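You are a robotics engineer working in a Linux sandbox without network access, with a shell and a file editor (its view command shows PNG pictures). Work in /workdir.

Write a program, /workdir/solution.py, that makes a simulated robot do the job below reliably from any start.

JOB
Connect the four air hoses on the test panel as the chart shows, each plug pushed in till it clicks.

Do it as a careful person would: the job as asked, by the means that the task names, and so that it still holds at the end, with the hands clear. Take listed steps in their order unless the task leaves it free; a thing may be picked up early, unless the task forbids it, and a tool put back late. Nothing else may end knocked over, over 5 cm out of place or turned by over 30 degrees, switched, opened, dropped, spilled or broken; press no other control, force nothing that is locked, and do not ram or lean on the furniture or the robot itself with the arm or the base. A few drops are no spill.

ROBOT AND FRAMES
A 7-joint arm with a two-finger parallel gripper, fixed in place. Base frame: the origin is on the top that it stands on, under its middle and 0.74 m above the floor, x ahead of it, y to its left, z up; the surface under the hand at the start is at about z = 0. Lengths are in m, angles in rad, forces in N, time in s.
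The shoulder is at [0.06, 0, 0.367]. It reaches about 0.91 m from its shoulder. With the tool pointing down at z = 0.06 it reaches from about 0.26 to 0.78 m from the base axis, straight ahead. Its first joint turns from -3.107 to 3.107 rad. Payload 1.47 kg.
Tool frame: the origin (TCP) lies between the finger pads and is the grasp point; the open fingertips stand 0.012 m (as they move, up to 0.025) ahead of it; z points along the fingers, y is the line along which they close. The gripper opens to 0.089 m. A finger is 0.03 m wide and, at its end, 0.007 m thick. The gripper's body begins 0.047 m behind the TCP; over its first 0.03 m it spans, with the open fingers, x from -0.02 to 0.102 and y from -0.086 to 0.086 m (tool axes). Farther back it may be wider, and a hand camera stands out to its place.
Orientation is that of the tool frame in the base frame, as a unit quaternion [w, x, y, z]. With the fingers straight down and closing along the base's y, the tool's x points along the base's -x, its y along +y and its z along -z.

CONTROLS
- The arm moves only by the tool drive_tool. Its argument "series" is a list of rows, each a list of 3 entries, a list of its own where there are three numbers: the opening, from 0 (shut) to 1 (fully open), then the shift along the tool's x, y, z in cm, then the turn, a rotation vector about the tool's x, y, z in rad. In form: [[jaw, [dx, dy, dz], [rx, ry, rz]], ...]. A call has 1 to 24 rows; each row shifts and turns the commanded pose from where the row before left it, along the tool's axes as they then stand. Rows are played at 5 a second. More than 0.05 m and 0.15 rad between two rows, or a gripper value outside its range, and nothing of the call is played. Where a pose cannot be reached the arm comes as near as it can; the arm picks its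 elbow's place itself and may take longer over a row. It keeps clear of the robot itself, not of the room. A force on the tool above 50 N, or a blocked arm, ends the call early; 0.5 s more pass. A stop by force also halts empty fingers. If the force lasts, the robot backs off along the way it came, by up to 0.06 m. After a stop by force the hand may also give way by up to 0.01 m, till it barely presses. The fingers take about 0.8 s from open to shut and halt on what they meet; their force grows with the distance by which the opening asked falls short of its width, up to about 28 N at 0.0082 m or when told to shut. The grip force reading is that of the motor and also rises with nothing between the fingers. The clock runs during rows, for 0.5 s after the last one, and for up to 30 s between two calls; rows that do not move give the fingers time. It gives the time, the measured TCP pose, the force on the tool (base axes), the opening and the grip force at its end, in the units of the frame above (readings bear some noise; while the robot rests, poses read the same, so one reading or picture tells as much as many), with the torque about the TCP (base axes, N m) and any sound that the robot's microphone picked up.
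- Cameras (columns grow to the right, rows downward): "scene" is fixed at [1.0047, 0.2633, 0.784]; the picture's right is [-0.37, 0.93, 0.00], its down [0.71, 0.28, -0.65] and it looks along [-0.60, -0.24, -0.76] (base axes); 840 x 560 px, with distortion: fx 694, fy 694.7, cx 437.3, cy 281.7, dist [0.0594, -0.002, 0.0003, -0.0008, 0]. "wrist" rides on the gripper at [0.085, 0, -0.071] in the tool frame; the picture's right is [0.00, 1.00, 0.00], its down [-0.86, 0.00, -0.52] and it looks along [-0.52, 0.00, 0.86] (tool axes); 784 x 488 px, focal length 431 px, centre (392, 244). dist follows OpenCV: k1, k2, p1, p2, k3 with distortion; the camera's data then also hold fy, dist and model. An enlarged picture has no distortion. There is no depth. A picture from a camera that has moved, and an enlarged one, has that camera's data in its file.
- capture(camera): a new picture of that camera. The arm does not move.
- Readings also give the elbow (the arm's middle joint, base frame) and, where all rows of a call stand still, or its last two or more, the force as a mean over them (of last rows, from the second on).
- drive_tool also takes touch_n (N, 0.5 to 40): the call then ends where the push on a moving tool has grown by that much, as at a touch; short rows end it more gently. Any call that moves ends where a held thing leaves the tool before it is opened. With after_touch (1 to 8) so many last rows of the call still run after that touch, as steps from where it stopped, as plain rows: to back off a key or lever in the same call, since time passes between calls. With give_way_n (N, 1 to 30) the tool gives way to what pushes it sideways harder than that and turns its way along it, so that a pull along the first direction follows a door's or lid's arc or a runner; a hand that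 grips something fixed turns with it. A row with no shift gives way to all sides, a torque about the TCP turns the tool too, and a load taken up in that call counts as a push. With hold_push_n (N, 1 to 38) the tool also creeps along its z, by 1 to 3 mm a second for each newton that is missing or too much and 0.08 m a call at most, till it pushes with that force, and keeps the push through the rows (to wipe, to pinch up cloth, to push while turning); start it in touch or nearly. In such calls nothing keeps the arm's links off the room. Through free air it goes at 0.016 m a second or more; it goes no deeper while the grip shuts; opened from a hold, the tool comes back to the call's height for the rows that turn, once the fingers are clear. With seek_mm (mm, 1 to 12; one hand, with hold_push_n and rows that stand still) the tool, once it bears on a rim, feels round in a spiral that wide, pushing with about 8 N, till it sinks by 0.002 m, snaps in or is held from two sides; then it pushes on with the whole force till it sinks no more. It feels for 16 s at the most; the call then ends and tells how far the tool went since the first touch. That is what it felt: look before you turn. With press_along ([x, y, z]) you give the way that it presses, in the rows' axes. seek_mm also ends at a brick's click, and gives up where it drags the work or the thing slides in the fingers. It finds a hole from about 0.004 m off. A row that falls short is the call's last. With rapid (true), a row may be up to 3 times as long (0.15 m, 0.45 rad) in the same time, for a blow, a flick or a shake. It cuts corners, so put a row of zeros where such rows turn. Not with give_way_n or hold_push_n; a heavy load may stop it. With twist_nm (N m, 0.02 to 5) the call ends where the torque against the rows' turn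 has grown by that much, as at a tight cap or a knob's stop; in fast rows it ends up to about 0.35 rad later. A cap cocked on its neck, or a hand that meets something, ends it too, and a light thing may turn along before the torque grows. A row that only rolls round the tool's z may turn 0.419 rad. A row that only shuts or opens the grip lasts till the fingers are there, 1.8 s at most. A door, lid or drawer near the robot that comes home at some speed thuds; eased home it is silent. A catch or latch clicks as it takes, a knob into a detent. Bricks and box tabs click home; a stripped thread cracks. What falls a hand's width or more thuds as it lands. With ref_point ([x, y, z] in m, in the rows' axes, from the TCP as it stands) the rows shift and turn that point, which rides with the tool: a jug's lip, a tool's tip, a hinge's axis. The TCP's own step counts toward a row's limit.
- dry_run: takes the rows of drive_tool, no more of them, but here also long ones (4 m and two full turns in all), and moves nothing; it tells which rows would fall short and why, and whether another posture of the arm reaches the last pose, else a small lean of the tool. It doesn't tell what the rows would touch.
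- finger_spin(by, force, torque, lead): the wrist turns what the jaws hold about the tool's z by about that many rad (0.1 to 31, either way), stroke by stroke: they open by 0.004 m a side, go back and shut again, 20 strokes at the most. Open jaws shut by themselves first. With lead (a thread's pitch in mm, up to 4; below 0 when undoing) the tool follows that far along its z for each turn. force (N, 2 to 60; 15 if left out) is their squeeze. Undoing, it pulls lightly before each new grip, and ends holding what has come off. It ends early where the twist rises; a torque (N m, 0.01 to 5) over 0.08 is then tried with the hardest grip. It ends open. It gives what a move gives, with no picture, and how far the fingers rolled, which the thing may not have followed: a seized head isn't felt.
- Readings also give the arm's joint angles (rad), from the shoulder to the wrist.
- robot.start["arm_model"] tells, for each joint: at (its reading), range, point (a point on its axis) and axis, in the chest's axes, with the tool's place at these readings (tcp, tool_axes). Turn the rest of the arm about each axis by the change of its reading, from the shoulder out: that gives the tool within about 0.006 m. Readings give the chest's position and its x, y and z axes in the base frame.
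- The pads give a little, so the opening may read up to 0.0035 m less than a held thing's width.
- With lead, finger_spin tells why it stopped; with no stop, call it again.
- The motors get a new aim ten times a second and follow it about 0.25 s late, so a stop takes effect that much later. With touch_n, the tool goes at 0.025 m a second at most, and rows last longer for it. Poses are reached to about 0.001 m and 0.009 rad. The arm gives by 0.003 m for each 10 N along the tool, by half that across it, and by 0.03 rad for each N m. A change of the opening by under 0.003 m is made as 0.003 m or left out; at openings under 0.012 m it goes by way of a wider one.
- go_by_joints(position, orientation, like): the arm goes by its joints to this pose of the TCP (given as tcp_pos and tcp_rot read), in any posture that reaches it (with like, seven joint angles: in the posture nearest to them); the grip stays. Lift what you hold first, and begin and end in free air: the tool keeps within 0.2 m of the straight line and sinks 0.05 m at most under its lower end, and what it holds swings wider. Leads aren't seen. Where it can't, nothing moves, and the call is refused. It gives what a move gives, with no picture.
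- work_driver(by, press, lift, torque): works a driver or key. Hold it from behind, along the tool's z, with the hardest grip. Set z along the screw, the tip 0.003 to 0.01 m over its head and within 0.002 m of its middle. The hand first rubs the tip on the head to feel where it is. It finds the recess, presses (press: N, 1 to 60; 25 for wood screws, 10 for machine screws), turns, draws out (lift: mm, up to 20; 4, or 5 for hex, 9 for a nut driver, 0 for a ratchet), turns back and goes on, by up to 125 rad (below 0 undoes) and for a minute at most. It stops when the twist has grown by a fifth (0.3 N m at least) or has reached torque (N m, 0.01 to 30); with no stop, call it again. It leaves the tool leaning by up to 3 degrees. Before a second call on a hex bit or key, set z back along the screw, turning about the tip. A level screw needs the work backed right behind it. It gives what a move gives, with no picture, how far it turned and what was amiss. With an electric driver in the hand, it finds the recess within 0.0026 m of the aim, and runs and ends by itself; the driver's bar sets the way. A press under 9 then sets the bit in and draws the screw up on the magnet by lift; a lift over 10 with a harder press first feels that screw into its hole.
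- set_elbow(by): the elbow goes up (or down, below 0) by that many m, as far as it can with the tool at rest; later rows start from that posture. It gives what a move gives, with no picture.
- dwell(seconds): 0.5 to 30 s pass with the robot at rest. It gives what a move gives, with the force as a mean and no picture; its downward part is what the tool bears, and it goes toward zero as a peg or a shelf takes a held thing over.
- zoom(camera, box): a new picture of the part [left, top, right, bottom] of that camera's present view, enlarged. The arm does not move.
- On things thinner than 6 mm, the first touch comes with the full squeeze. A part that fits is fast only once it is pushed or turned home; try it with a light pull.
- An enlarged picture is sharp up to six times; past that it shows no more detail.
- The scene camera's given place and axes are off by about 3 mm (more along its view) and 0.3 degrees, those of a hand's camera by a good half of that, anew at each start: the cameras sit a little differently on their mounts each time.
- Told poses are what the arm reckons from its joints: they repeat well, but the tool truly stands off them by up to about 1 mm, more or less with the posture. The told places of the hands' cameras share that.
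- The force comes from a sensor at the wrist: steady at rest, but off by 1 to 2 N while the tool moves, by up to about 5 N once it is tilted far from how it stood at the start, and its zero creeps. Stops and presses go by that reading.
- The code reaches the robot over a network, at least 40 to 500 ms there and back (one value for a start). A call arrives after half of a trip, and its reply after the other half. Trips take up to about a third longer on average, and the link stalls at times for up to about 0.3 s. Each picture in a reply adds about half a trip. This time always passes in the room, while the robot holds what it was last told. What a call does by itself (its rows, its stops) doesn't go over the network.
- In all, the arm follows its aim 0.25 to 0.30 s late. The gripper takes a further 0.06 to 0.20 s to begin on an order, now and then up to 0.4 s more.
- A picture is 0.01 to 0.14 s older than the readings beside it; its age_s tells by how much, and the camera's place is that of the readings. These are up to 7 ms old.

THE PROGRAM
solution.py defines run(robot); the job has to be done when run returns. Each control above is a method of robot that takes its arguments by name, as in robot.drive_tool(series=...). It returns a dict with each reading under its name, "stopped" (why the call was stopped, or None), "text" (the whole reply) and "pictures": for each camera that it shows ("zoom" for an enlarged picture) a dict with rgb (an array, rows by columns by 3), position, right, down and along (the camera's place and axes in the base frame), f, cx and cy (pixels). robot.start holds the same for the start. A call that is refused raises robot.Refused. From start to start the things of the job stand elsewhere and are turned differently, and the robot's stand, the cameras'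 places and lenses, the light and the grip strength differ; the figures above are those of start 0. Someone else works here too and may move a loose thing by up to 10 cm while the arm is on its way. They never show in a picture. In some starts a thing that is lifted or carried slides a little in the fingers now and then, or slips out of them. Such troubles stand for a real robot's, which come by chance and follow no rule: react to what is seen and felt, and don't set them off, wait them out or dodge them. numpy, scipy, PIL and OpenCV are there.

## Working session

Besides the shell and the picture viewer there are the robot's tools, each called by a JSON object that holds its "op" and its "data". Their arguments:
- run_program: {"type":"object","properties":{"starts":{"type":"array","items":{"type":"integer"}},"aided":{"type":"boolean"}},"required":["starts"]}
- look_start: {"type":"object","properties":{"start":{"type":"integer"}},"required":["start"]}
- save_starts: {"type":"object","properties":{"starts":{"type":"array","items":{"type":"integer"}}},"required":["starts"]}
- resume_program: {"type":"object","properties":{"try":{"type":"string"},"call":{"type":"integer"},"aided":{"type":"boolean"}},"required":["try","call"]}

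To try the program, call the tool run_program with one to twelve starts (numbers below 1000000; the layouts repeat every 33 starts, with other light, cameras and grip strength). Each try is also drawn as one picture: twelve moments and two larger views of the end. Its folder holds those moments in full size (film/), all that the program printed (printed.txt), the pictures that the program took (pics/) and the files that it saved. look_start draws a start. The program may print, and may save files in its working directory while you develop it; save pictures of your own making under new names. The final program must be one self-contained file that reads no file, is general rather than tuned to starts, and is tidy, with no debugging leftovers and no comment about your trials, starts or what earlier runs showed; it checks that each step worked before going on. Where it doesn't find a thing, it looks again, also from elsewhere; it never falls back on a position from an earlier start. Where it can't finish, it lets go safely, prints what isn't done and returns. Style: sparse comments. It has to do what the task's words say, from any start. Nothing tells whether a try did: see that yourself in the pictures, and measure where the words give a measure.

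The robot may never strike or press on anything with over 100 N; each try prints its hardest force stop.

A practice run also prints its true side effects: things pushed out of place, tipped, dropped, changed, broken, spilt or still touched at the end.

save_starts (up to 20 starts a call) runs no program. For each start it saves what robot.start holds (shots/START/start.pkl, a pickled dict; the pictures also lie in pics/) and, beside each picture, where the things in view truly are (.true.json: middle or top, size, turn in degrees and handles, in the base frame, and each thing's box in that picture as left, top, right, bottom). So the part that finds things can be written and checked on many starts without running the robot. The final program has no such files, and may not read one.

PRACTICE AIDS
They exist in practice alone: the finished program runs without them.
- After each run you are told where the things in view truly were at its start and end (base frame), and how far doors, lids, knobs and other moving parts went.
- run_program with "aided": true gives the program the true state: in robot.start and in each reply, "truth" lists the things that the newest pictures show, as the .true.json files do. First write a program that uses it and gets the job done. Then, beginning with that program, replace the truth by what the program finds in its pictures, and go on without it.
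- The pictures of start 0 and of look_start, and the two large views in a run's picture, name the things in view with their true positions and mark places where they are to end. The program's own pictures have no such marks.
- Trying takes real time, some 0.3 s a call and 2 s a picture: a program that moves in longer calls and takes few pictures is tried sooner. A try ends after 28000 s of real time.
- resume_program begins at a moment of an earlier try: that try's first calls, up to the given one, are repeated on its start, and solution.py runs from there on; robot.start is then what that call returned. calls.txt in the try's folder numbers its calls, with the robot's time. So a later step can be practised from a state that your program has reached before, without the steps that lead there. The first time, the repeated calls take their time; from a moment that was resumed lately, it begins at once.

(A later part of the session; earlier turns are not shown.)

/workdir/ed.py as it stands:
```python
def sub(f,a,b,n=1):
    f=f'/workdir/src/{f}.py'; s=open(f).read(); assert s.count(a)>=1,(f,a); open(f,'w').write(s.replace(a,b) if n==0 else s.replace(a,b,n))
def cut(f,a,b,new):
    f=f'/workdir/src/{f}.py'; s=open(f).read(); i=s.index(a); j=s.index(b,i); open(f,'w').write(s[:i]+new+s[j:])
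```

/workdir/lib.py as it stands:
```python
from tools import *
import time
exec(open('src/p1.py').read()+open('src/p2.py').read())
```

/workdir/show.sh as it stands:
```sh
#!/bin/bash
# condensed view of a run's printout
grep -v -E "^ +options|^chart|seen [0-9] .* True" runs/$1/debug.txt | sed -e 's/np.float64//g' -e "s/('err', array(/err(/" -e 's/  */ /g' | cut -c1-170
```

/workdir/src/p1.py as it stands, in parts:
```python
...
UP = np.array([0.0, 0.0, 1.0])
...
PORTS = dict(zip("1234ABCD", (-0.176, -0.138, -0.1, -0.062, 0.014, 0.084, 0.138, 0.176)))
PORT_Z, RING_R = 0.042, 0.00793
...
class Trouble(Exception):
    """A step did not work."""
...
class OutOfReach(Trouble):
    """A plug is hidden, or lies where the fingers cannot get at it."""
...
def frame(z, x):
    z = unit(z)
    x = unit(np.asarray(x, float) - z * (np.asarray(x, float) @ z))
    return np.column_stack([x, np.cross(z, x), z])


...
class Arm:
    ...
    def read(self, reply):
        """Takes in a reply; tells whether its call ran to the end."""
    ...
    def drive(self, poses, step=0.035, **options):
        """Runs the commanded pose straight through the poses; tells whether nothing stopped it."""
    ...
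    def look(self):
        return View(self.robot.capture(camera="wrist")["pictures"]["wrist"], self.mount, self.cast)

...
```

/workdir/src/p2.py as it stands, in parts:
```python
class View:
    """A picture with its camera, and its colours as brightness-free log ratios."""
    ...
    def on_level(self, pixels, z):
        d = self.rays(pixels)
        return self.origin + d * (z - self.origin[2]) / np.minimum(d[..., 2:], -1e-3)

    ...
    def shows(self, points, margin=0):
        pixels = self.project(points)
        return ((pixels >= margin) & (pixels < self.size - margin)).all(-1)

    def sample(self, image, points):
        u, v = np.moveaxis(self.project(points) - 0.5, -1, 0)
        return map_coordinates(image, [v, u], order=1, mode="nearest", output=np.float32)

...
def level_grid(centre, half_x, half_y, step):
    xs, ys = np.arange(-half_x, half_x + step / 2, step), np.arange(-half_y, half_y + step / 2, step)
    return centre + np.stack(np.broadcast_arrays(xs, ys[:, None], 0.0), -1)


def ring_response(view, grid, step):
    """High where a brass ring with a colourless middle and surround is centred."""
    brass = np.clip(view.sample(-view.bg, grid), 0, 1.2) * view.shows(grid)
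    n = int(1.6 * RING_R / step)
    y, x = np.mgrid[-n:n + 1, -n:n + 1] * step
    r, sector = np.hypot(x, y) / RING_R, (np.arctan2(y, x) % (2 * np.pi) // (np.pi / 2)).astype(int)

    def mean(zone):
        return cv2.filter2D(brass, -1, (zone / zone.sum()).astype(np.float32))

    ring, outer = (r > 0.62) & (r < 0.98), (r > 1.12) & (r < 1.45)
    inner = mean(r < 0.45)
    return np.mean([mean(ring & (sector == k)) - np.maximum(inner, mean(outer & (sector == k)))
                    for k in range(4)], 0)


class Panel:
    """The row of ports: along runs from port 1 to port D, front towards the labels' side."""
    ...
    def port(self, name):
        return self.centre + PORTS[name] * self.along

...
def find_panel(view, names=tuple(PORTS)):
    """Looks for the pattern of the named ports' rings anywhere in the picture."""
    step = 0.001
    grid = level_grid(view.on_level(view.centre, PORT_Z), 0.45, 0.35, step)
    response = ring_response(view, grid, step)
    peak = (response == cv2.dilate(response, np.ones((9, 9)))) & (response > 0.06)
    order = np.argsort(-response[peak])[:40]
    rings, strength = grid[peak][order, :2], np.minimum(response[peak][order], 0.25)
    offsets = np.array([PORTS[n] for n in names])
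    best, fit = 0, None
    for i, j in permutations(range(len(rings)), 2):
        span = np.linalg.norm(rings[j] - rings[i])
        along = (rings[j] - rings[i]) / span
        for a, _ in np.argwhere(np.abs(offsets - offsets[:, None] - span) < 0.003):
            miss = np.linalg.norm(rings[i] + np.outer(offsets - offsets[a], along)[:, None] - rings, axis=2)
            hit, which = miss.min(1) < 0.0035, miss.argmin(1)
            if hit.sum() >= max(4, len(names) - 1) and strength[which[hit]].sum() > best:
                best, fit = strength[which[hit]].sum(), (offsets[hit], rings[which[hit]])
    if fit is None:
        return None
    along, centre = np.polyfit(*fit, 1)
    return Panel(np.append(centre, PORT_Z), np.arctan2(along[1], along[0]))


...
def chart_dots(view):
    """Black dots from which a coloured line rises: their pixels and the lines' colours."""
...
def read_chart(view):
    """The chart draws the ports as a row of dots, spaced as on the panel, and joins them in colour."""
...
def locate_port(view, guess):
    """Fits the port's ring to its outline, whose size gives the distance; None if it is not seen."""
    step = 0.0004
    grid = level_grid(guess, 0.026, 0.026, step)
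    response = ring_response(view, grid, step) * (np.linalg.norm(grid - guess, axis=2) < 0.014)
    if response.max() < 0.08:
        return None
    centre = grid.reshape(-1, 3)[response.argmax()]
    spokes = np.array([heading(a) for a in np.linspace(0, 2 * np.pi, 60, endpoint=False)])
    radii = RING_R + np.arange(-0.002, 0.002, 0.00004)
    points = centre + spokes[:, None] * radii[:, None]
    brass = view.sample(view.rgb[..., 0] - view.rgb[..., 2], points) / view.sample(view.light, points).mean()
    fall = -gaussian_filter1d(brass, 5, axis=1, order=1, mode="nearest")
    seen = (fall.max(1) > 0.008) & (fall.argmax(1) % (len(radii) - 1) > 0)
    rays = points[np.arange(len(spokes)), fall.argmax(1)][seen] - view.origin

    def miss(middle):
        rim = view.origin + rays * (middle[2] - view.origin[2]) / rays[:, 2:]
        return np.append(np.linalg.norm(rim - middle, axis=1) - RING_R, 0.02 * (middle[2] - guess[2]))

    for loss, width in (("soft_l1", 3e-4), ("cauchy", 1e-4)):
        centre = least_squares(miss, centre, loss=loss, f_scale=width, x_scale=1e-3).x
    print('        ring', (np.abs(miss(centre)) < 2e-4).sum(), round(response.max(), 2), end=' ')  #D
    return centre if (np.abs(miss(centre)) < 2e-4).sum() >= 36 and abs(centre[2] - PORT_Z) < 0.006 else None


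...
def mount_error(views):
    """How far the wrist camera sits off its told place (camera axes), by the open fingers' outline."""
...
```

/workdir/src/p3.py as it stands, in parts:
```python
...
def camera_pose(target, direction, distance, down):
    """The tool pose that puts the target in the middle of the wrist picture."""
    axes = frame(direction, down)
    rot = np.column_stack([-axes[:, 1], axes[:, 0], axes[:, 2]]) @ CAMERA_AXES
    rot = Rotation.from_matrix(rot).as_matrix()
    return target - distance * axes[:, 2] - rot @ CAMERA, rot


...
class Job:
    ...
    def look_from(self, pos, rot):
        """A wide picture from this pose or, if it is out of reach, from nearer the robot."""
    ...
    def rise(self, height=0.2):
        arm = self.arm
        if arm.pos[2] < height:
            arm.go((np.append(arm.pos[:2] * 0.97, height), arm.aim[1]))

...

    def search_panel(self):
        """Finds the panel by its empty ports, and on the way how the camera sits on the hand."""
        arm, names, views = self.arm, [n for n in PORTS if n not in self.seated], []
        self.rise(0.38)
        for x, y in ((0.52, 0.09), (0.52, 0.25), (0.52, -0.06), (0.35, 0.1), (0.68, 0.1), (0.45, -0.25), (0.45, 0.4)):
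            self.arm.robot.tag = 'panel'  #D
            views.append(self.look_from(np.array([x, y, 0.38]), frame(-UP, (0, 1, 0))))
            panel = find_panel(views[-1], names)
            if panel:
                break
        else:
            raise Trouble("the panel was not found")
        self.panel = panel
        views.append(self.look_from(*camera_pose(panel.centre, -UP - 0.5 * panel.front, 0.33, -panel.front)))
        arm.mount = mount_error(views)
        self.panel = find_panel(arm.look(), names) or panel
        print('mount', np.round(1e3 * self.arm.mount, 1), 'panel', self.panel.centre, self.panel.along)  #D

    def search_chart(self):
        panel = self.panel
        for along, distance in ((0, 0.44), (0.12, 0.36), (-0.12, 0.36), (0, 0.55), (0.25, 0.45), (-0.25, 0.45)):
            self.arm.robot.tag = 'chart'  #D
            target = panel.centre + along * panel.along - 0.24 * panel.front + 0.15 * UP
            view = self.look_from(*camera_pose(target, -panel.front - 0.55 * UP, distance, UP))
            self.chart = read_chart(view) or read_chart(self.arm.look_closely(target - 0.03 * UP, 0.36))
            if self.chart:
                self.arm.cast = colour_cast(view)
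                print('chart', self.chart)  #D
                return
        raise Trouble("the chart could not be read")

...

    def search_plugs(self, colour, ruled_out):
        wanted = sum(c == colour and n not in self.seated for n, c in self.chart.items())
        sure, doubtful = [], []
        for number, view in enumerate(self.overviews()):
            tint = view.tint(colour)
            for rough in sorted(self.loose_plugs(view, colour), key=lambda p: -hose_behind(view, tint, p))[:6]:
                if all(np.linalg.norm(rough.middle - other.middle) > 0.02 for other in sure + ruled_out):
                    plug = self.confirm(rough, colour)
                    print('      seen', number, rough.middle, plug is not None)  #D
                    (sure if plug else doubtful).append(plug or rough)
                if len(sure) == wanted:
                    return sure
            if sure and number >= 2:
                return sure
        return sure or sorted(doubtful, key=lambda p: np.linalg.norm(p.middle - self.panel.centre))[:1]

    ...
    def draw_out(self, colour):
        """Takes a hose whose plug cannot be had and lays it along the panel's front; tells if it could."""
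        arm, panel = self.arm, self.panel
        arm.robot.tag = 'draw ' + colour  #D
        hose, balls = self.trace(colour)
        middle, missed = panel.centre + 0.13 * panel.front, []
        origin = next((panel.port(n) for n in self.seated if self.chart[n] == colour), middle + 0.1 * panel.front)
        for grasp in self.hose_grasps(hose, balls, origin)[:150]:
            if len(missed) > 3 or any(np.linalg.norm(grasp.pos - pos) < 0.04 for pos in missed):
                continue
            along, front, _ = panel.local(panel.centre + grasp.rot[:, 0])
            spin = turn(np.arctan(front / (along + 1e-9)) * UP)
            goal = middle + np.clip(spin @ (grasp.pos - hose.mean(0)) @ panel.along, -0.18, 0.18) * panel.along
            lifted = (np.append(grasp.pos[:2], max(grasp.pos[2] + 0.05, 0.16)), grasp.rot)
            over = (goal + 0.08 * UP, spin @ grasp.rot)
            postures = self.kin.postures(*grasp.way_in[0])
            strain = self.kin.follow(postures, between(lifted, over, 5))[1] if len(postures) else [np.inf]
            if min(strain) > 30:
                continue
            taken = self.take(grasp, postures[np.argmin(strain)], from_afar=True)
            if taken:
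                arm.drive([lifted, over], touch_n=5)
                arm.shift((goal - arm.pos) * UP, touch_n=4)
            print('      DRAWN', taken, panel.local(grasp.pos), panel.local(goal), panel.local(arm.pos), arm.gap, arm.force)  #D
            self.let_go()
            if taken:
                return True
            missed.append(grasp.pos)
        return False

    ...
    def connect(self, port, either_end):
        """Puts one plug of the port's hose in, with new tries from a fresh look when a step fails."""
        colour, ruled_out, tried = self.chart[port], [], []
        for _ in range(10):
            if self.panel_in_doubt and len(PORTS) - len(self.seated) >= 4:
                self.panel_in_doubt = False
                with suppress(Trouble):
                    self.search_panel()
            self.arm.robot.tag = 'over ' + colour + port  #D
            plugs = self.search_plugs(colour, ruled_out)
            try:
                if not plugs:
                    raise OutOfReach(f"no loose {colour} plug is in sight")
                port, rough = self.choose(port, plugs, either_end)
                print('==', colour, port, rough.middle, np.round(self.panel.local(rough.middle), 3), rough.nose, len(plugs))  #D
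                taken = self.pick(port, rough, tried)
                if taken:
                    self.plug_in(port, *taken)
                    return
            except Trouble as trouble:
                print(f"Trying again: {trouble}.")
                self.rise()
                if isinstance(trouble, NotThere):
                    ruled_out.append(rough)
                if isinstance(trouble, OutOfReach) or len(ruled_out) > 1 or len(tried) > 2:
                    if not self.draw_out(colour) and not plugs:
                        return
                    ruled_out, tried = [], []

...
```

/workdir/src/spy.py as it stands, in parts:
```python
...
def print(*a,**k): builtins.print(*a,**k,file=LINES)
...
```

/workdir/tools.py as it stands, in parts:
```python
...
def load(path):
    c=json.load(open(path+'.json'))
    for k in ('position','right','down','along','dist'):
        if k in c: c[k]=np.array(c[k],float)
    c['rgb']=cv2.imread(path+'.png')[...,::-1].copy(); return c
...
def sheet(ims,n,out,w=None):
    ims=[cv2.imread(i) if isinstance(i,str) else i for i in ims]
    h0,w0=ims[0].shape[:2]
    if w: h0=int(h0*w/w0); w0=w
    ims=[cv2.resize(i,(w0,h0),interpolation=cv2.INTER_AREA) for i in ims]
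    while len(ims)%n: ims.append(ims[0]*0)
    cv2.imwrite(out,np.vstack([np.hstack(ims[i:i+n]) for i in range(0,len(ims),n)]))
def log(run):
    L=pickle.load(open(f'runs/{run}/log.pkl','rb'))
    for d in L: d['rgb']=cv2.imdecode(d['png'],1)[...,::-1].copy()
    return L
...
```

View /workdir/v.png

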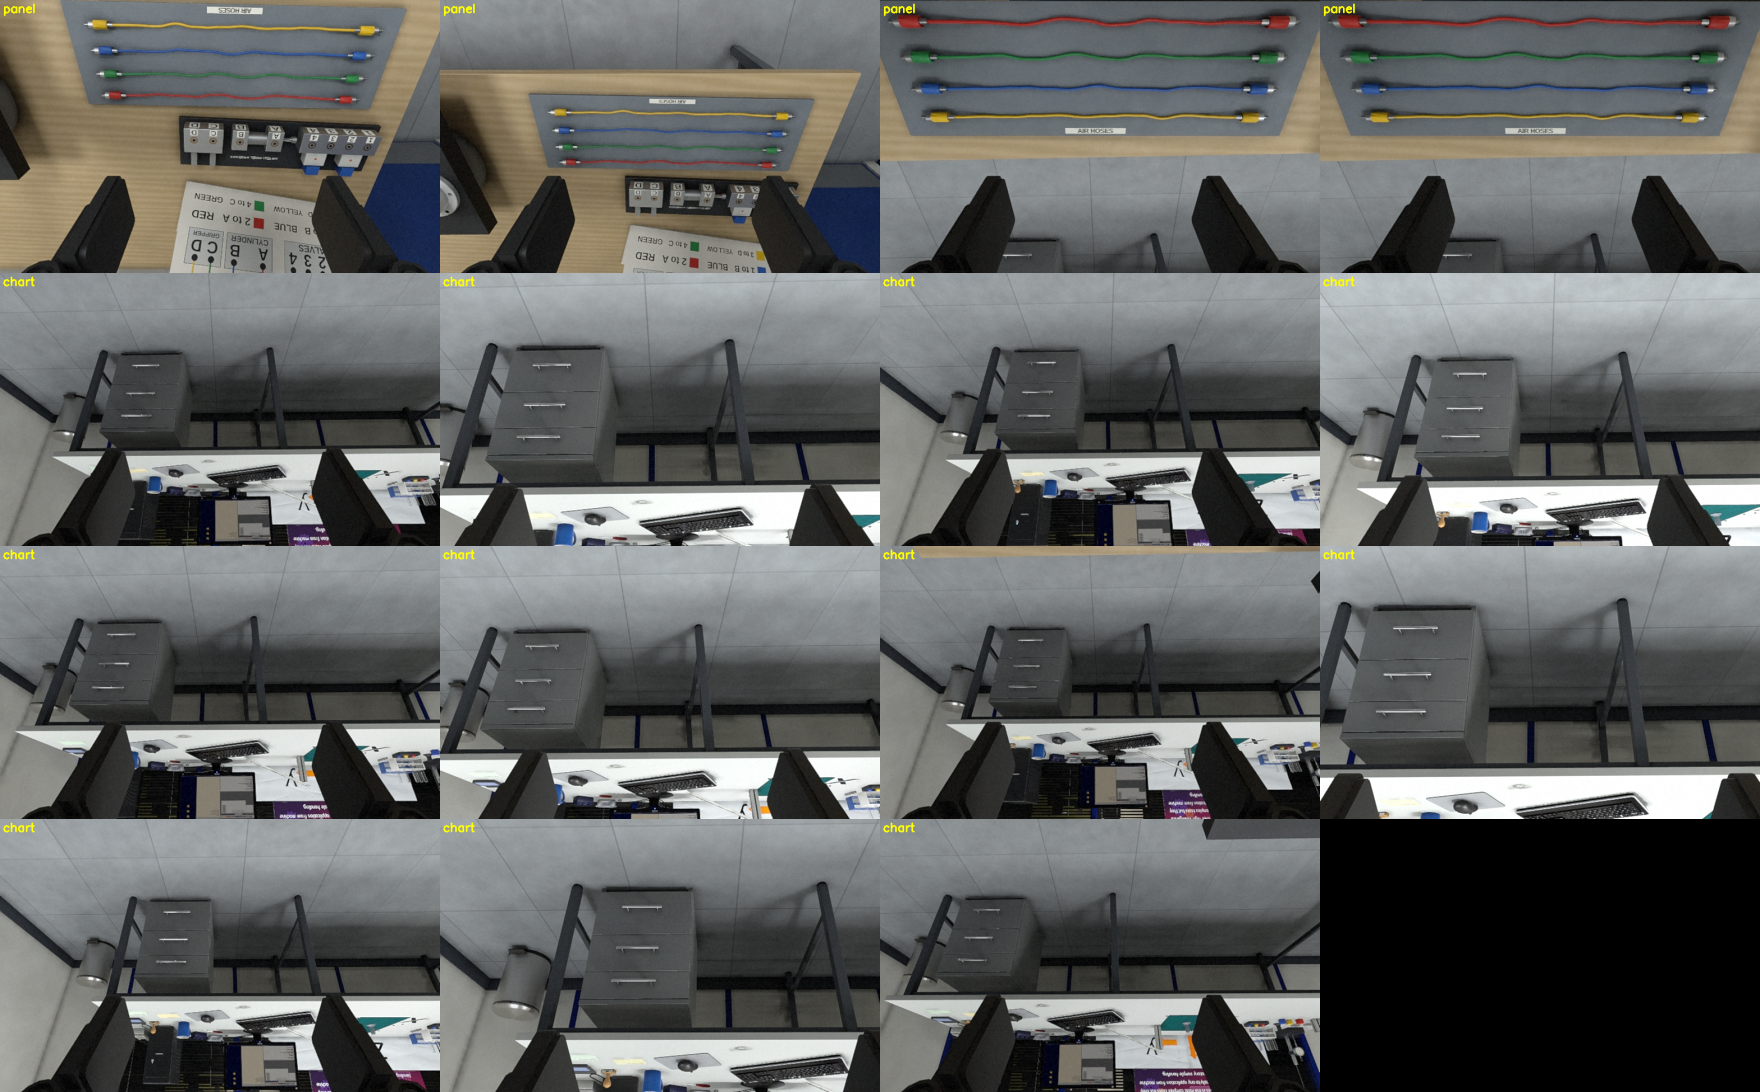

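```bash
cd /workdir && cat > t9.py <<'E'
from lib import *
import glob,re,os,sys
def views():
    for r in sorted(glob.glob('runs/01*_start*')):
        fs=sorted(glob.glob(r+'/pics/0*_wrist.png'))[1:5]
        cs=[load(f[:-4]) for f in fs]
        yield r,[c for c in cs]
if __name__=='__main__':
  for r,cs in views():
    if len(cs)<2: continue
    v=View(cs[0]); P=find_panel(View(cs[1])) 
    if r.endswith('019_start4'): P=Panel(np.array([0.643,-0.088,0.042]),np.arctan2(.054,-1))
    if P is None: print(r,'none'); continue
    grid=level_grid(v.on_level(v.centre,PORT_Z),.45,.35,.001); R=ring_response(v,grid,.001)
    d=np.array([np.linalg.norm(grid-P.port(n),axis=2) for n in PORTS])
    vals=[R[k<0.006].max() for k in d]
    peak=(R==cv2.dilate(R,np.ones((9,9))))&(R>0.06)&(d.min(0)>0.008)
    print(r[5:],np.round(vals,2),'false',peak.sum(),np.round(np.sort(R[peak])[::-1][[0,min(20,peak.sum()-1)]],2),find_panel(v) is not None)
E
python t9.py | awk 'NR%3==0 || /start4 /'
```

```text
010_start3 [0.28 0.28 0.29 0.31 0.31 0.3  0.3  0.28] false 25 [0.26 0.07] True
runs/011_start4 none
runs/012_start4 none
012_start6 [0.19 0.19 0.19 0.22 0.23 0.22 0.24 0.25] false 71 [0.12 0.08] True
013_start2 [0.23 0.26 0.32 0.34 0.35 0.34 0.35 0.34] false 63 [0.11 0.08] True
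013_start8 [0.38 0.42 0.39 0.39 0.36 0.37 0.36 0.34] false 122 [0.23 0.16] True
014_start12 [0.18 0.2  0.22 0.24 0.24 0.24 0.26 0.26] false 9 [0.21 0.06] True
014_start15 [0.12 0.14 0.16 0.18 0.19 0.2  0.21 0.2 ] false 63 [0.11 0.07] True
014_start18 [0.26 0.26 0.29 0.3  0.3  0.31 0.32 0.32] false 14 [0.23 0.06] True
015_start21 [0.18 0.23 0.27 0.32 0.35 0.35 0.36 0.35] false 56 [0.12 0.08] TrueTraceback (most recent call last):
  File "/workdir/t9.py", line 18, in <module>
    print(r[5:],np.round(vals,2),'false',peak.sum(),np.round(np.sort(R[peak])[::-1][[0,min(20,peak.sum()-1)]],2),find_panel(v) is not None)
                                                             ~~~~~~~~~~~~~~~~~~~~~~^^^^^^^^^^^^^^^^^^^^^^^^^^
IndexError: index 0 is out of bounds for axis 0 with size 0
```

```bash
cd /workdir && python - <<'E'
s=open('t9.py').read()
s=s.replace("np.round(np.sort(R[peak])[::-1][[0,min(20,peak.sum()-1)]],2)","np.round(np.sort(np.append(R[peak],np.zeros(40)))[::-1][[0,20,33]],2)")
s=s.replace("if r.endswith('019_start4')","if r.endswith('_start4')")
open('t9.py','w').write(s)
E
python t9.py > t9.txt; sort -t'[' -k2 t9.txt | head -14; grep -c True t9.txt; grep -v True t9.txt; python - <<'E'
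from lib import *
L=log('019_start4'); im=L[0]['rgb'][180:330,300:700]; a=cv2.resize(im[...,::-1],None,fx=3,fy=3,interpolation=cv2.INTER_CUBIC); cv2.imwrite('v.png',a)
E
```

```text
runs/011_start0 none
runs/014_start13 none
runs/014_start16 none
runs/016_start62 none
runs/016_start65 none
runs/017_start29 none
012_start4 [0.03 0.03 0.05 0.08 0.19 0.19 0.18 0.21] false 100 [0.22 0.15 0.14] False
019_start4 [0.03 0.04 0.04 0.08 0.17 0.18 0.19 0.2 ] false 99 [0.23 0.15 0.15] False
011_start4 [0.03 0.04 0.04 0.08 0.19 0.18 0.19 0.19] false 95 [0.22 0.15 0.14] False
017_start27 [0.06 0.08 0.11 0.11 0.11 0.12 0.1  0.13] false 37 [0.2  0.09 0.06] True
018_start27 [0.06 0.09 0.11 0.11 0.11 0.11 0.1  0.12] false 34 [0.21 0.09 0.06] True
015_start23 [0.09 0.09 0.1  0.11 0.13 0.13 0.13 0.14] false 0 [0. 0. 0.] True
017_start25 [0.1  0.12 0.16 0.15 0.16 0.15 0.16 0.17] false 54 [0.1  0.07 0.06] True
015_start22 [0.12 0.14 0.16 0.15 0.17 0.18 0.16 0.17] false 65 [0.24 0.07 0.07] True
47
runs/011_start0 none
011_start4 [0.03 0.04 0.04 0.08 0.19 0.18 0.19 0.19] false 95 [0.22 0.15 0.14] False
012_start4 [0.03 0.03 0.05 0.08 0.19 0.19 0.18 0.21] false 100 [0.22 0.15 0.14] False
runs/014_start13 none
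runs/014_start16 none
runs/016_start62 none
runs/016_start65 none
runs/017_start29 none
019_start4 [0.03 0.04 0.04 0.08 0.17 0.18 0.19 0.2 ] false 99 [0.23 0.15 0.15] False
```

View /workdir/v.png

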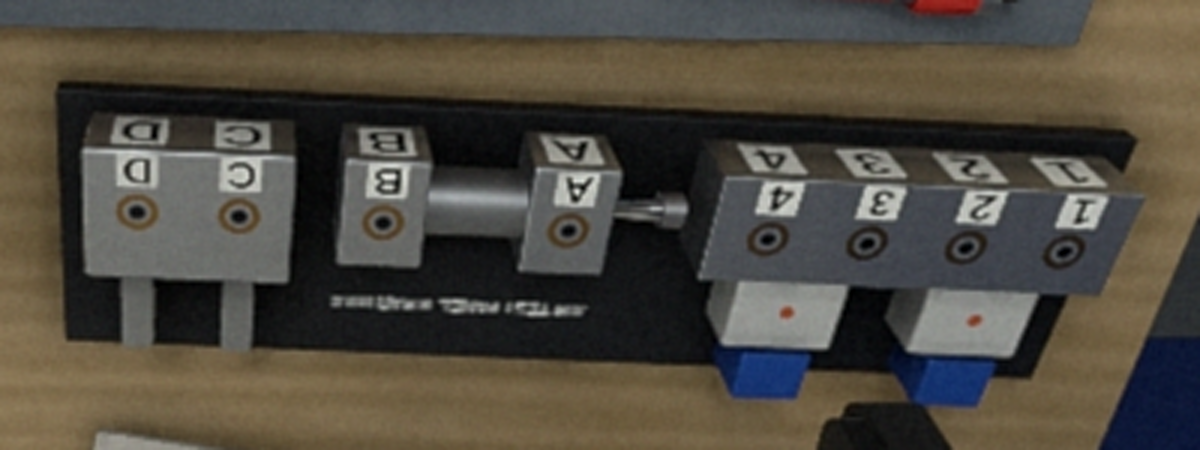

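```bash
cd /workdir && grep -n "ring" src/p2.py | grep "#D"; cat runs/01[4-9]_*/debug.txt | grep -E "^ +ring" | awk '{print $2,$3}' | sort -k2 -n | awk '{a[NR]=$0} END{for(i=1;i<=30;i++) printf "%s | ", a[i]; print NR; print a[int(NR*0.1)], "|", a[int(NR/2)]}'
cat > t10.py <<'E'
from lib import *
from t9 import views
import pickle,os
def resp(view,grid,step,wl,lo,core):
    brass=np.clip(view.sample(-view.bg,grid),lo,1.2)
    dark=-view.sample(np.log(view.light+10),grid)
    f=(brass+wl*dark)
    n=int(1.6*RING_R/step); y,x=np.mgrid[-n:n+1,-n:n+1]*step
    r,sector=np.hypot(x,y)/RING_R,(np.arctan2(y,x)%(2*np.pi)//(np.pi/2)).astype(int)
    mean=lambda z,im=f: cv2.filter2D(im,-1,(z/z.sum()).astype(np.float32))
    ring,outer=(r>0.62)&(r<0.98),(r>1.12)&(r<1.45)
    inner=mean((r<0.52)&(r>core))
    q=np.array([mean(ring&(sector==k))-np.maximum(inner,mean(outer&(sector==k))) for k in range(4)])
    return q*view.shows(grid)
data=[]
for r,cs in views():
    if len(cs)<3: continue
    if r.endswith('_start4'): P=Panel(np.array([0.643,-0.088,0.042]),np.arctan2(.054,-1))
    else: P=find_panel(View(cs[0]))
    if P is None: continue
    if r[5:8] in('017','018','019') and not r.endswith(('start4','start27')): continue
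    data.append((r,View(cs[0]),P))
print(len(data))
for wl,lo,core,red in ((0,0,-1,'mean'),(0,-.5,-1,'mean'),(.5,-.5,.25,'mean'),(1,-.5,.25,'mean'),(.5,-.5,.25,'min'),(1,-.5,.25,'min'),(1,-.5,.3,'mix'),(.5,-.5,.3,'mix')):
    out=[]
    for r,v,P in data:
        grid=level_grid(v.on_level(v.centre,PORT_Z),.45,.35,.001); q=resp(v,grid,.001,wl,lo,core); R=q.mean(0) if red=='mean' else q.min(0) if red=='min' else (q.min(0)+q.mean(0))/2
        d=np.array([np.linalg.norm(grid[...,:2]-P.port(n)[:2],axis=2) for n in PORTS])
        vals=np.sort([R[k<0.006].max() for k in d])
        peak=(R==cv2.dilate(R,np.ones((9,9))))&(d.min(0)>0.008)
        out.append((vals[1],(R[peak]>vals[1]).sum()))
    out=np.array(out); print(wl,lo,core,red,'weakest',np.round(np.sort(out[:,0])[:6],2),'false above',np.sort(out[:,1])[::-1][:8])
E
python t10.py
```

```text
177:    print('        ring', (np.abs(miss(centre)) < 2e-4).sum(), round(response.max(), 2), end=' ')  #D
42 0.13 | 6 0.13 | 21 0.19 | 46 0.28 | 33 0.36 | 42 0.36 | 28 0.41 | 61 0.43 | 61 0.47 | 61 0.52 | 61 0.61 | 61 0.64 | 61 0.64 | 61 0.64 | 61 0.64 | 46 0.65 | 61 0.65 | 61 0.65 | 61 0.65 | 61 0.66 | 61 0.66 | 61 0.66 | 61 0.66 | 61 0.66 | 61 0.66 | 61 0.66 | 61 0.66 | 61 0.66 | 61 0.66 | 61 0.66 | 518
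61 0.68 | 61 0.9
Still running in the background as job /tmp/bash_jobs.1000/58c826e5e061 (pid 5494).
```

```bash
tail -9 /tmp/bash_jobs.1000/58c826e5e061/stdout
```

```text
36
0 0 -1 mean weakest [0.03 0.04 0.04 0.07 0.08 0.09] false above [122. 122. 115.  16.  15.   7.   1.   0.]
0 -0.5 -1 mean weakest [0.07 0.08 0.08 0.08 0.08 0.12] false above [63. 60. 57. 15. 15.  7.  1.  0.]
0.5 -0.5 0.25 mean weakest [-0.01  0.    0.01  0.05  0.05  0.06] false above [138972.   1610.    862.    266.    120.    103.    102.     71.]
1 -0.5 0.25 mean weakest [-0.05 -0.05 -0.03 -0.03 -0.02 -0.02] false above [140445. 139643. 139643. 139518. 139431. 139369. 139339. 139083.]
0.5 -0.5 0.25 min weakest [-0.03 -0.03 -0.02  0.01  0.02  0.03] false above [140723. 140601. 139500.    164.     57.     49.     49.     33.]
1 -0.5 0.25 min weakest [-0.15 -0.14 -0.12 -0.12 -0.11 -0.1 ] false above [141499. 141281. 141154. 140921. 140788. 140684. 140615. 140547.]
1 -0.5 0.3 mix weakest [-0.07 -0.05 -0.03  0.03  0.03  0.05] false above [140589. 140181. 139882.    119.     91.     82.     76.     60.]
0.5 -0.5 0.3 mix weakest [0.   0.02 0.04 0.08 0.08 0.09] false above [517.  97.  66.  29.  28.  21.  20.   9.]
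```

```bash
cd /workdir && python - <<'E'
s=open('t10.py').read()
s=s.replace("    if len(cs)<3: continue\n","    if len(cs)<3 or not any(r.endswith(k) for k in ('019_start4','017_start27','015_start23','017_start25','015_start22','014_start15','013_start8','016_start60','016_start58','012_start6')): continue\n")
s=s.replace("if r[5:8] in('017','018','019') and not r.endswith(('start4','start27')): continue","pass")
s=s[:s.index('for wl,lo')]+"for wl,lo,core,red in ((0,-.5,-1,'mean'),(0,-.5,-1,'mix'),(0,-.5,-1,'min'),(0.1,-.5,-1,'mix'),(0.15,-.5,.25,'mix')):\n"+s[s.index('    out=[]'):]
open('t10.py','w').write(s)
E
timeout 550 python t10.py
```

```text
10
0 -0.5 -1 mean weakest [0.07 0.08 0.12 0.13 0.13 0.15] false above [60. 15.  1.  0.  0.  0.  0.  0.]
0 -0.5 -1 mix weakest [0.06 0.07 0.1  0.11 0.12 0.14] false above [2. 1. 0. 0. 0. 0. 0. 0.]
0 -0.5 -1 min weakest [0.04 0.06 0.09 0.1  0.1  0.12] false above [2. 0. 0. 0. 0. 0. 0. 0.]
0.1 -0.5 -1 mix weakest [0.05 0.06 0.09 0.1  0.1  0.13] false above [4. 2. 1. 0. 0. 0. 0. 0.]
0.15 -0.5 0.25 mix weakest [0.05 0.06 0.09 0.1  0.11 0.12] false above [5. 3. 2. 1. 0. 0. 0. 0.]
```

```bash
cd /workdir && python - <<'E'
from ed import *
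sub('p2','''    brass = np.clip(view.sample(-view.bg, grid), 0, 1.2) * view.shows(grid)''','''    brass = np.clip(view.sample(-view.bg, grid), -0.5, 1.2) * view.shows(grid)''')
sub('p2','''    return np.mean([mean(ring & (sector == k)) - np.maximum(inner, mean(outer & (sector == k)))
                    for k in range(4)], 0)''','''    quarters = [mean(ring & (sector == k)) - np.maximum(inner, mean(outer & (sector == k))) for k in range(4)]
    return (np.mean(quarters, 0) + np.min(quarters, 0)) / 2''')
sub('p2','& (response > 0.06)','& (response > 0.035)')
sub('p2','if response.max() < 0.08:','if response.max() < 0.05:')
sub('p2','''            if hit.sum() >= max(4, len(names) - 1) and strength[which[hit]].sum() > best:
                best, fit = strength[which[hit]].sum(), (offsets[hit], rings[which[hit]])''','''            if hit.sum() < max(4, len(names) - 1):
                continue
            s, aside = ((rings - rings[i] + offsets[a] * along) @ np.array([along, along[::-1] * (-1, 1)]).T).T
            in_row = (np.abs(s) < 0.18) & (np.abs(aside) < 0.004)
            score = 2 * strength[which[hit]].sum() - 1.2 * strength[in_row].sum()
            if score > best:
                best, fit = score, (offsets[hit], rings[which[hit]])''')
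cut('p3','    def search_panel(','    def search_chart(','''    def search_panel(self):
        """Finds the panel by its empty ports, and on the way how the camera sits on the hand."""
        arm, names, views = self.arm, [n for n in PORTS if n not in self.seated], []
        known = self.panel
        self.rise(0.38)
        for x, y in ((0.52, 0.09), (0.52, 0.25), (0.68, 0.1), (0.52, -0.06), (0.35, 0.1), (0.45, -0.25), (0.45, 0.4)):
            self.arm.robot.tag = 'panel'  #D
            views.append(self.look_from(np.array([x, y, 0.38]), frame(-UP, (0, 1, 0))))
            rough = find_panel(views[-1], names)
            for slope in (0.5, 0.2) if rough else ():
                self.panel = rough
                views.append(self.look_from(*camera_pose(rough.centre, -UP - slope * rough.front, 0.37, -rough.front)))
                arm.mount = mount_error(views)
                panel = find_panel(arm.look(), names)
                print('mount', np.round(1e3 * self.arm.mount, 1), 'panel', panel and panel.centre, panel and panel.along, len(views))  #D
                if panel and np.linalg.norm(panel.port("1") - rough.port("1")) < 0.03:
                    self.panel = panel
                    return
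            self.panel = known
        raise Trouble("the panel was not found")

''')
E
cat > t11.py <<'E'
from lib import *
from t9 import views
for r,cs in views():
    if r[5:8] in('017','018','019') and not r.endswith(('start4','start27')): continue
    out=[]
    for c in cs[:3]:
        P=find_panel(View(c)); out.append(None if P is None else np.round(P.centre[:2],3).tolist()+[round(np.degrees(np.arctan2(P.along[1],P.along[0])))])
    print(r[5:],*out,flush=True)
E
timeout 570 python t11.py
```

```text
010_start0 [0.432, -0.104, -175] [0.432, -0.103, -175] [0.432, -0.103, -175]
010_start2 [0.535, -0.05, 179] [0.535, -0.05, 179] [0.535, -0.05, 179]
010_start3 [0.531, 0.06, -176] [0.531, 0.06, -176] [0.531, 0.061, -176]
010_start5 [0.546, 0.005, -179] [0.546, 0.006, -179] [0.547, 0.006, -179]
011_start0 [0.432, -0.103, -175] None [0.432, -0.104, -175]
011_start4 [0.644, -0.089, 177] None [0.644, -0.089, 177]
012_start1 [0.529, 0.039, 179] [0.528, 0.04, 179] [0.528, 0.04, 179]
012_start4 [0.644, -0.089, 177] None [0.644, -0.09, 177]
012_start6 [0.591, 0.004, 177] [0.592, 0.004, 177] [0.591, 0.004, 177]
012_start7 [0.588, 0.051, -176] [0.588, 0.05, -176] [0.587, 0.05, -176]
013_start10 [0.476, -0.005, 177] [0.475, -0.004, 177] [0.476, -0.005, 178]
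013_start2 [0.534, -0.049, 179] [0.535, -0.05, 179] [0.535, -0.05, 179]
013_start3 [0.531, 0.06, -176] [0.531, 0.06, -176] [0.531, 0.06, -176]
013_start5 [0.546, 0.005, -179] [0.546, 0.006, -179] [0.546, 0.006, -179]
013_start8 [0.474, -0.097, -177] [0.474, -0.096, -177] [0.474, -0.096, -177]
013_start9 [0.521, 0.063, -176] [0.521, 0.062, -176] [0.521, 0.062, -176]
014_start11 [0.519, -0.0, 180] [0.519, -0.0, 180] [0.519, -0.0, 180]
014_start12 [0.529, 0.048, 175] [0.529, 0.049, 176] [0.529, 0.049, 176]
014_start13 [0.525, -0.099, -179] [0.525, -0.099, -179] [0.525, -0.098, -179]
014_start14 [0.417, 0.054, -174] [0.418, 0.055, -174] [0.417, 0.055, -174]
014_start15 [0.529, 0.018, 177] [0.529, 0.017, 177] [0.529, 0.017, 177]
014_start16 [0.59, -0.06, -176] [0.59, -0.061, -176] [0.59, -0.057, -176]
014_start17 [0.569, 0.005, -178] [0.569, 0.005, -178] [0.569, 0.005, -178]
014_start18 [0.57, 0.057, 179] [0.57, 0.057, 179] [0.57, 0.057, 179]
015_start19 [0.593, 0.115, 176] [0.594, 0.115, 176] [0.594, 0.115, 176]
015_start20 [0.558, 0.067, -178] [0.558, 0.066, -178] [0.558, 0.066, -178]
015_start21 [0.565, -0.048, 175] [0.565, -0.047, 175] [0.565, -0.047, 175]
015_start22 [0.504, -0.064, 179] [0.504, -0.064, 179] [0.504, -0.064, 179]
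015_start23 [0.592, 0.052, -177] [0.592, 0.053, -177] [0.592, 0.052, -177]
016_start57 [0.57, 0.01, -178] [0.571, 0.01, -178] [0.57, 0.01, -178]
016_start58 [0.499, -0.043, -174] [0.5, -0.043, -174] [0.5, -0.043, -174]
016_start59 [0.579, 0.045, -179] [0.578, 0.045, -179] [0.578, 0.045, -179]
016_start60 [0.499, -0.066, -179] [0.499, -0.065, -179] [0.499, -0.065, -179]
016_start61 [0.46, 0.054, 176] [0.461, 0.053, 176] [0.461, 0.053, 176]
016_start62 [0.492, -0.061, 179] [0.492, -0.062, 179] [0.491, -0.061, 179]
016_start64 [0.467, 0.052, -174] [0.467, 0.052, -175] [0.467, 0.052, -174]
016_start65 [0.578, -0.048, 176] [0.579, -0.048, 176] [0.579, -0.049, 176]
016_start66 [0.428, -0.1, -175] [0.428, -0.1, -175] [0.428, -0.1, -175]
017_start27 [0.498, -0.063, -179] [0.499, -0.064, -179] [0.499, -0.064, -179]
018_start27 [0.498, -0.064, -179] [0.498, -0.064, -179] [0.498, -0.064, -179]
019_start4 [0.644, -0.089, 177] None None
```

```bash
cd /workdir && ./show.sh 019_start30 | grep -v "^ seen\|^ pressed\|^\[\|ring 61\|by way\|firm" | grep -m1 -A26 TESTDROP | cut -c1-150; echo; ./show.sh 019_start32 | grep -v "^ seen\|^ try 0 0\|^ pressed\|^\[\|ring 61\|by way\|firm\|held moved\|touch\|^Trying\|hose " | grep -m1 -A42 TESTDROP | cut -c1-150; python - <<'E'
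from lib import *
import glob
print([sum(d['tag']=='chart' for d in pickle.load(open(f,'rb'))) for f in sorted(glob.glob('runs/01[3-8]*/log.pkl'))])
E
```

```text
 TESTDROP 33 port red2 2 [0.7084, 0.0882, 0.0962] 0.0
Trying again: the red plug did not get into port 2.
== red 2 [0.759 0.015 0.012] [-0.184 -0.052 -0.03 ] [0.707 0.707 0. ] 2
Trying again: the red plug is not where it seemed to be.
== red 2 [0.365 0.156 0.012] [ 0.211 0.087 -0.03 ] [-0.966 0.259 0. ] 1
 call 65 plug [0.367 0.157 0.015] [-0.965 0.261 -0. ] err([-1.4, 0.1, 0.6]), 89)
 touch True 0.6 0.0 gap 0.0137
 call 70 held moved [-0.1 -0.5 1.4] 13.7 err([-0. , -0.4, -0. ]), 89)
 call 78 held moved [-5.9 0.2 -0.4] 14.0 err([-6.8, -0.1, -0.6]), 14)
 try 0 0 touch 0.5 depth 1.0 [-1.8 -0.7 10.4] [ 1.1 -1.5 -1.1]
 try 1 0 touch 0.8 depth 1.0 [-3. -0.7 12.1] [ 1.1 -1.7 -1.3]
 try -1 0 touch 0.9 depth 1.2 [-4.3 -0.2 10.8] [ 1. -1.8 -1.3]
 try 0 1 touch 1.1 depth 1.5 [-2.9 -0.6 12.3] [ 1.1 -1.8 -1.1]
 try 0 -1 touch 1.0 depth 1.5 [-2.9 -0.5 11.9] [ 0.9 -1.7 -1.3]
 try 2 0 touch 0.9 depth 1.4 [-4.3 -0.9 11. ] [ 1. -1.8 -1.1]
 try -2 0 touch 1.2 depth 1.6 [-2.3 0. 11.1] [ 0.9 -1.7 -1.1]
 try 1 1 touch 1.3 depth 1.5 [-3.8 0. 10.2] [ 0.9 -1.7 -0.9]
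 try -1 -1 touch 1.2 depth 1.8 [-2. -0.2 10.1] [ 1. -1.4 -0.8]
 try 1 -1 touch 1.5 depth 1.9 [-4.8 -0.4 10.9] [ 1.2 -1.5 -0.9]
 try -1 1 touch 1.8 depth 2.0 [-3.5 0.4 10.1] [ 1.1 -1.7 -1. ]
 put down [0.726 0.157 0.012] [-0.883 0.469 -0. ] 3.0
 HEARD 175 thud, thud port red2
Trying again: the red plug did not get into port 2.
Trying again: no loose red plug is in sight.
 hose 0 0 []
Trying again: no loose red plug is in sight.
 hose 0 0 []

 TESTDROP 241 port yellow3 2 [0.6799, -0.0328, 0.101] 0.0
== yellow 3 [ 0.7 -0.118 0.012] [-0.128 -0.06 -0.03 ] [0.259 0.966 0. ] 2
== yellow 3 [ 0.721 -0.121 0.012] [-0.15 -0.061 -0.03 ] [-0.259 0.966 0. ] 2
 DRAWN True [-0.041 -0.007 0.085] [-0.111 0.13 0. ] [-0.111 0.13 0. ] 0.0027 [-0.3 0.3 0.1]
== yellow 3 [0.779 0.064 0.012] [-0.192 0.127 -0.03 ] [ 0.609 -0.793 0. ] 2
 call 315 plug [0.776 0.072 0.015] [ 0.694 -0.72 -0. ] err([-1. , -1.2, -0.9]), 89)
 SEATED yellow 3 offset [ -0.1 0.5 -10.6] az 0 t 368.7
== blue 1 [0.8 0.119 0.012] [-0.209 0.184 -0.03 ] [0.793 0.609 0. ] 1
 call 358 plug [0.797 0.125 0.015] [ 0.742 0.67 -0. ] err([-0.5, -1.7, 1.5]), 90)
 TESTDROP 372 port blue1 3 [0.7513, -0.0369, 0.0983] 0.0027
 HEARD 378 thud over blue1
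== blue 1 [0.574 0.257 0.012] [ 0.027 0.303 -0.03 ] [-0.383 -0.924 0. ] 1
== blue 1 [0.595 0.255 0.012] [ 0.006 0.303 -0.03 ] [0.259 0.966 0. ] 1
 DRAWN True [0.019 0.206 0.003] [-0.125 0.13 0. ] [0.02 0.206 0. ] 0.0027 [-0.4 0. 0.3]
== blue 1 [0.59 0.256 0.012] [ 0.011 0.304 -0.03 ] [0.259 0.966 0. ] 1
== blue 1 [0.567 0.258 0.012] [ 0.034 0.304 -0.03 ] [ 0.259 -0.966 0. ] 1
 DRAWN True [0.018 0.245 0.003] [-0.165 0.13 0. ] [0.019 0.245 0.001] 0.0032 [-0.2 0.3 0.2]
== blue 1 [0.588 0.256 0.012] [ 0.014 0.304 -0.03 ] [0.259 0.966 0. ] 1
== blue 1 [0.564 0.257 0.012] [ 0.038 0.303 -0.03 ] [-0.383 -0.924 0. ] 1
 DRAWN True [0.022 0.245 0.003] [-0.166 0.13 0. ] [0.022 0.245 0. ] 0.0027 [-0.2 0.6 0.2]
== blue 1 [0.584 0.256 0.012] [ 0.018 0.303 -0.03 ] [-0.259 -0.966 0. ] 1
== blue 1 [0.559 0.258 0.012] [ 0.043 0.303 -0.03 ] [ 0.259 -0.966 0. ] 1
 DRAWN True [0.027 0.249 0.006] [-0.166 0.13 0. ] [0.027 0.249 0.001] 0.0032 [-0.4 0.1 0.3]
== blue 1 [0.557 0.259 0.012] [ 0.044 0.304 -0.03 ] [ 0.131 -0.991 0. ] 1
== yellow D [0.441 0.057 0.012] [ 0.144 0.093 -0.03 ] [0.131 0.991 0. ] 1
 call 622 plug [0.444 0.063 0.024] [-0.1 0.873 -0.478] err([ 0.4, -1.3, 0.8]), 61)
 SEATED yellow D offset [ -0.4 0.7 -10.2] az 0 t 764.5
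== blue 1 [0.582 0.257 0.012] [ 0.019 0.304 -0.03 ] [0.383 0.924 0. ] 1
== blue 1 [0.557 0.258 0.012] [ 0.045 0.303 -0.03 ] [-0. -1. 0.] 1
 DRAWN True [ 0.03 0.246 -0.004] [-0.16 0.13 0. ] [0.029 0.246 0.001] 0.0027 [-0.6 0.6 -0.3]
== blue 1 [0.579 0.256 0.012] [ 0.023 0.303 -0.03 ] [0.383 0.924 0. ] 1
== blue 1 [0.554 0.257 0.012] [ 0.048 0.302 -0.03 ] [-0.259 -0.966 0. ] 1
 DRAWN True [ 0.032 0.247 -0.002] [-0.166 0.13 0. ] [0.031 0.246 0.001] 0.0027 [-0.2 0.5 0.1]
== blue 1 [ 0.677 -0.132 0.012] [-0.106 -0.077 -0.03 ] [0.966 0.259 0. ] 1
 DRAWN True [ 0.034 0.247 -0.006] [-0.164 0.13 0. ] [0.034 0.246 0.001] 0.0027 [-0.7 0.3 0. ]
== blue 1 [ 0.677 -0.133 0.012] [-0.106 -0.077 -0.03 ] [ 0.966 -0.259 0. ] 1
 DRAWN True [0.033 0.247 0.016] [-0.162 0.13 0. ] [0.033 0.247 0.001] 0.0036 [-0.6 0.1 0.1]
== blue 1 [0.574 0.257 0.012] [ 0.028 0.303 -0.03 ] [0.383 0.924 0. ] 1
== blue 1 [0.548 0.258 0.012] [ 0.053 0.302 -0.03 ] [-0.259 -0.966 0. ] 1
 DRAWN True [0.037 0.248 0.007] [-0.168 0.13 0. ] [0.038 0.248 0. ] 0.0032 [-0.3 0.6 -0.3]
== blue 1 [0.571 0.256 0.012] [ 0.031 0.302 -0.03 ] [0.5 0.866 0. ] 1
== blue 1 [0.545 0.259 0.012] [ 0.057 0.303 -0.03 ] [-0.259 -0.966 0. ] 1
 DRAWN True [ 0.041 0.248 -0.006] [-0.161 0.13 0. ] [0.041 0.248 0.001] 0.0027 [-0.3 0.8 -0.4]
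[1, 1, 1, 1, 1, 1, 1, 1, 1, 1, 6, 1, 1, 1, 1, 1, 1, 1, 2, 1, 2, 1, 1, 1, 1, 1, 2, 1, 1, 2, 1]
```

```bash
cd /workdir && python - <<'E'
from ed import *
sub('p3','''            lifted = (np.append(grasp.pos[:2], max(grasp.pos[2] + 0.05, 0.16)), grasp.rot)
''','''            lifted = (np.append((0.75 * grasp.pos + 0.25 * origin)[:2], max(grasp.pos[2] + 0.05, 0.15)), grasp.rot)
''')
sub('p3','arm.drive([lifted, over], touch_n=5)','arm.drive([(grasp.pos + 0.025 * UP, grasp.rot), lifted, over], touch_n=7)')
sub('p3','''        for _ in range(10):
            if self.panel_in_doubt''','''        for attempt in range(10):
            if self.panel_in_doubt''')
sub('p3','''                if not plugs:
                    raise OutOfReach(f"no loose {colour} plug is in sight")''','''                if not plugs or attempt in (1, 2) and len(plugs) < self.open_ends(colour):
                    raise OutOfReach(f"a {colour} plug is out of sight")''')
sub('p3','''        wanted = sum(c == colour and n not in self.seated for n, c in self.chart.items())
''','')
sub('p3','if len(sure) == wanted:','if len(sure) == self.open_ends(colour):')
sub('p3','''    def search_plugs(''','''    def open_ends(self, colour):
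        return sum(c == colour and n not in self.seated for n, c in self.chart.items())

    def search_plugs(''')
E
cat > t12.py <<'E'
from lib import *
import glob
ims=[]
for f in sorted(glob.glob('runs/01[3-8]*/log.pkl')):
    L=[d for d in pickle.load(open(f,'rb')) if d['tag']=='chart']
    if len(L)<2: continue
    for d in L:
        d['rgb']=cv2.imdecode(d['png'],1)[...,::-1].copy(); v=View(d); D=chart_dots(v); print(f[5:16],d['cam'],len(D),read_chart(v) is not None)
        im=d['rgb'][...,::-1].copy()
        for s,c in D: cv2.circle(im,tuple(int(a) for a in s),9,dict(red=(0,0,255),green=(0,255,0),blue=(255,0,0),yellow=(0,255,255))[c],1)
        if read_chart(v) is None: ims.append(im)
sheet(ims[:6],2,'v.png',700)
E
python t12.py
```

```text
014_start15 wrist 9 False
014_start15 zoom 7 False
014_start15 wrist 5 False
014_start15 zoom 4 False
014_start15 wrist 8 False
014_start15 zoom 10 True
015_start23 wrist 8 False
015_start23 zoom 8 True
017_start25 wrist 7 False
017_start25 zoom 8 True
018_start27 wrist 8 False
018_start27 zoom 8 True
018_start31 wrist 8 False
018_start31 zoom 8 True
```

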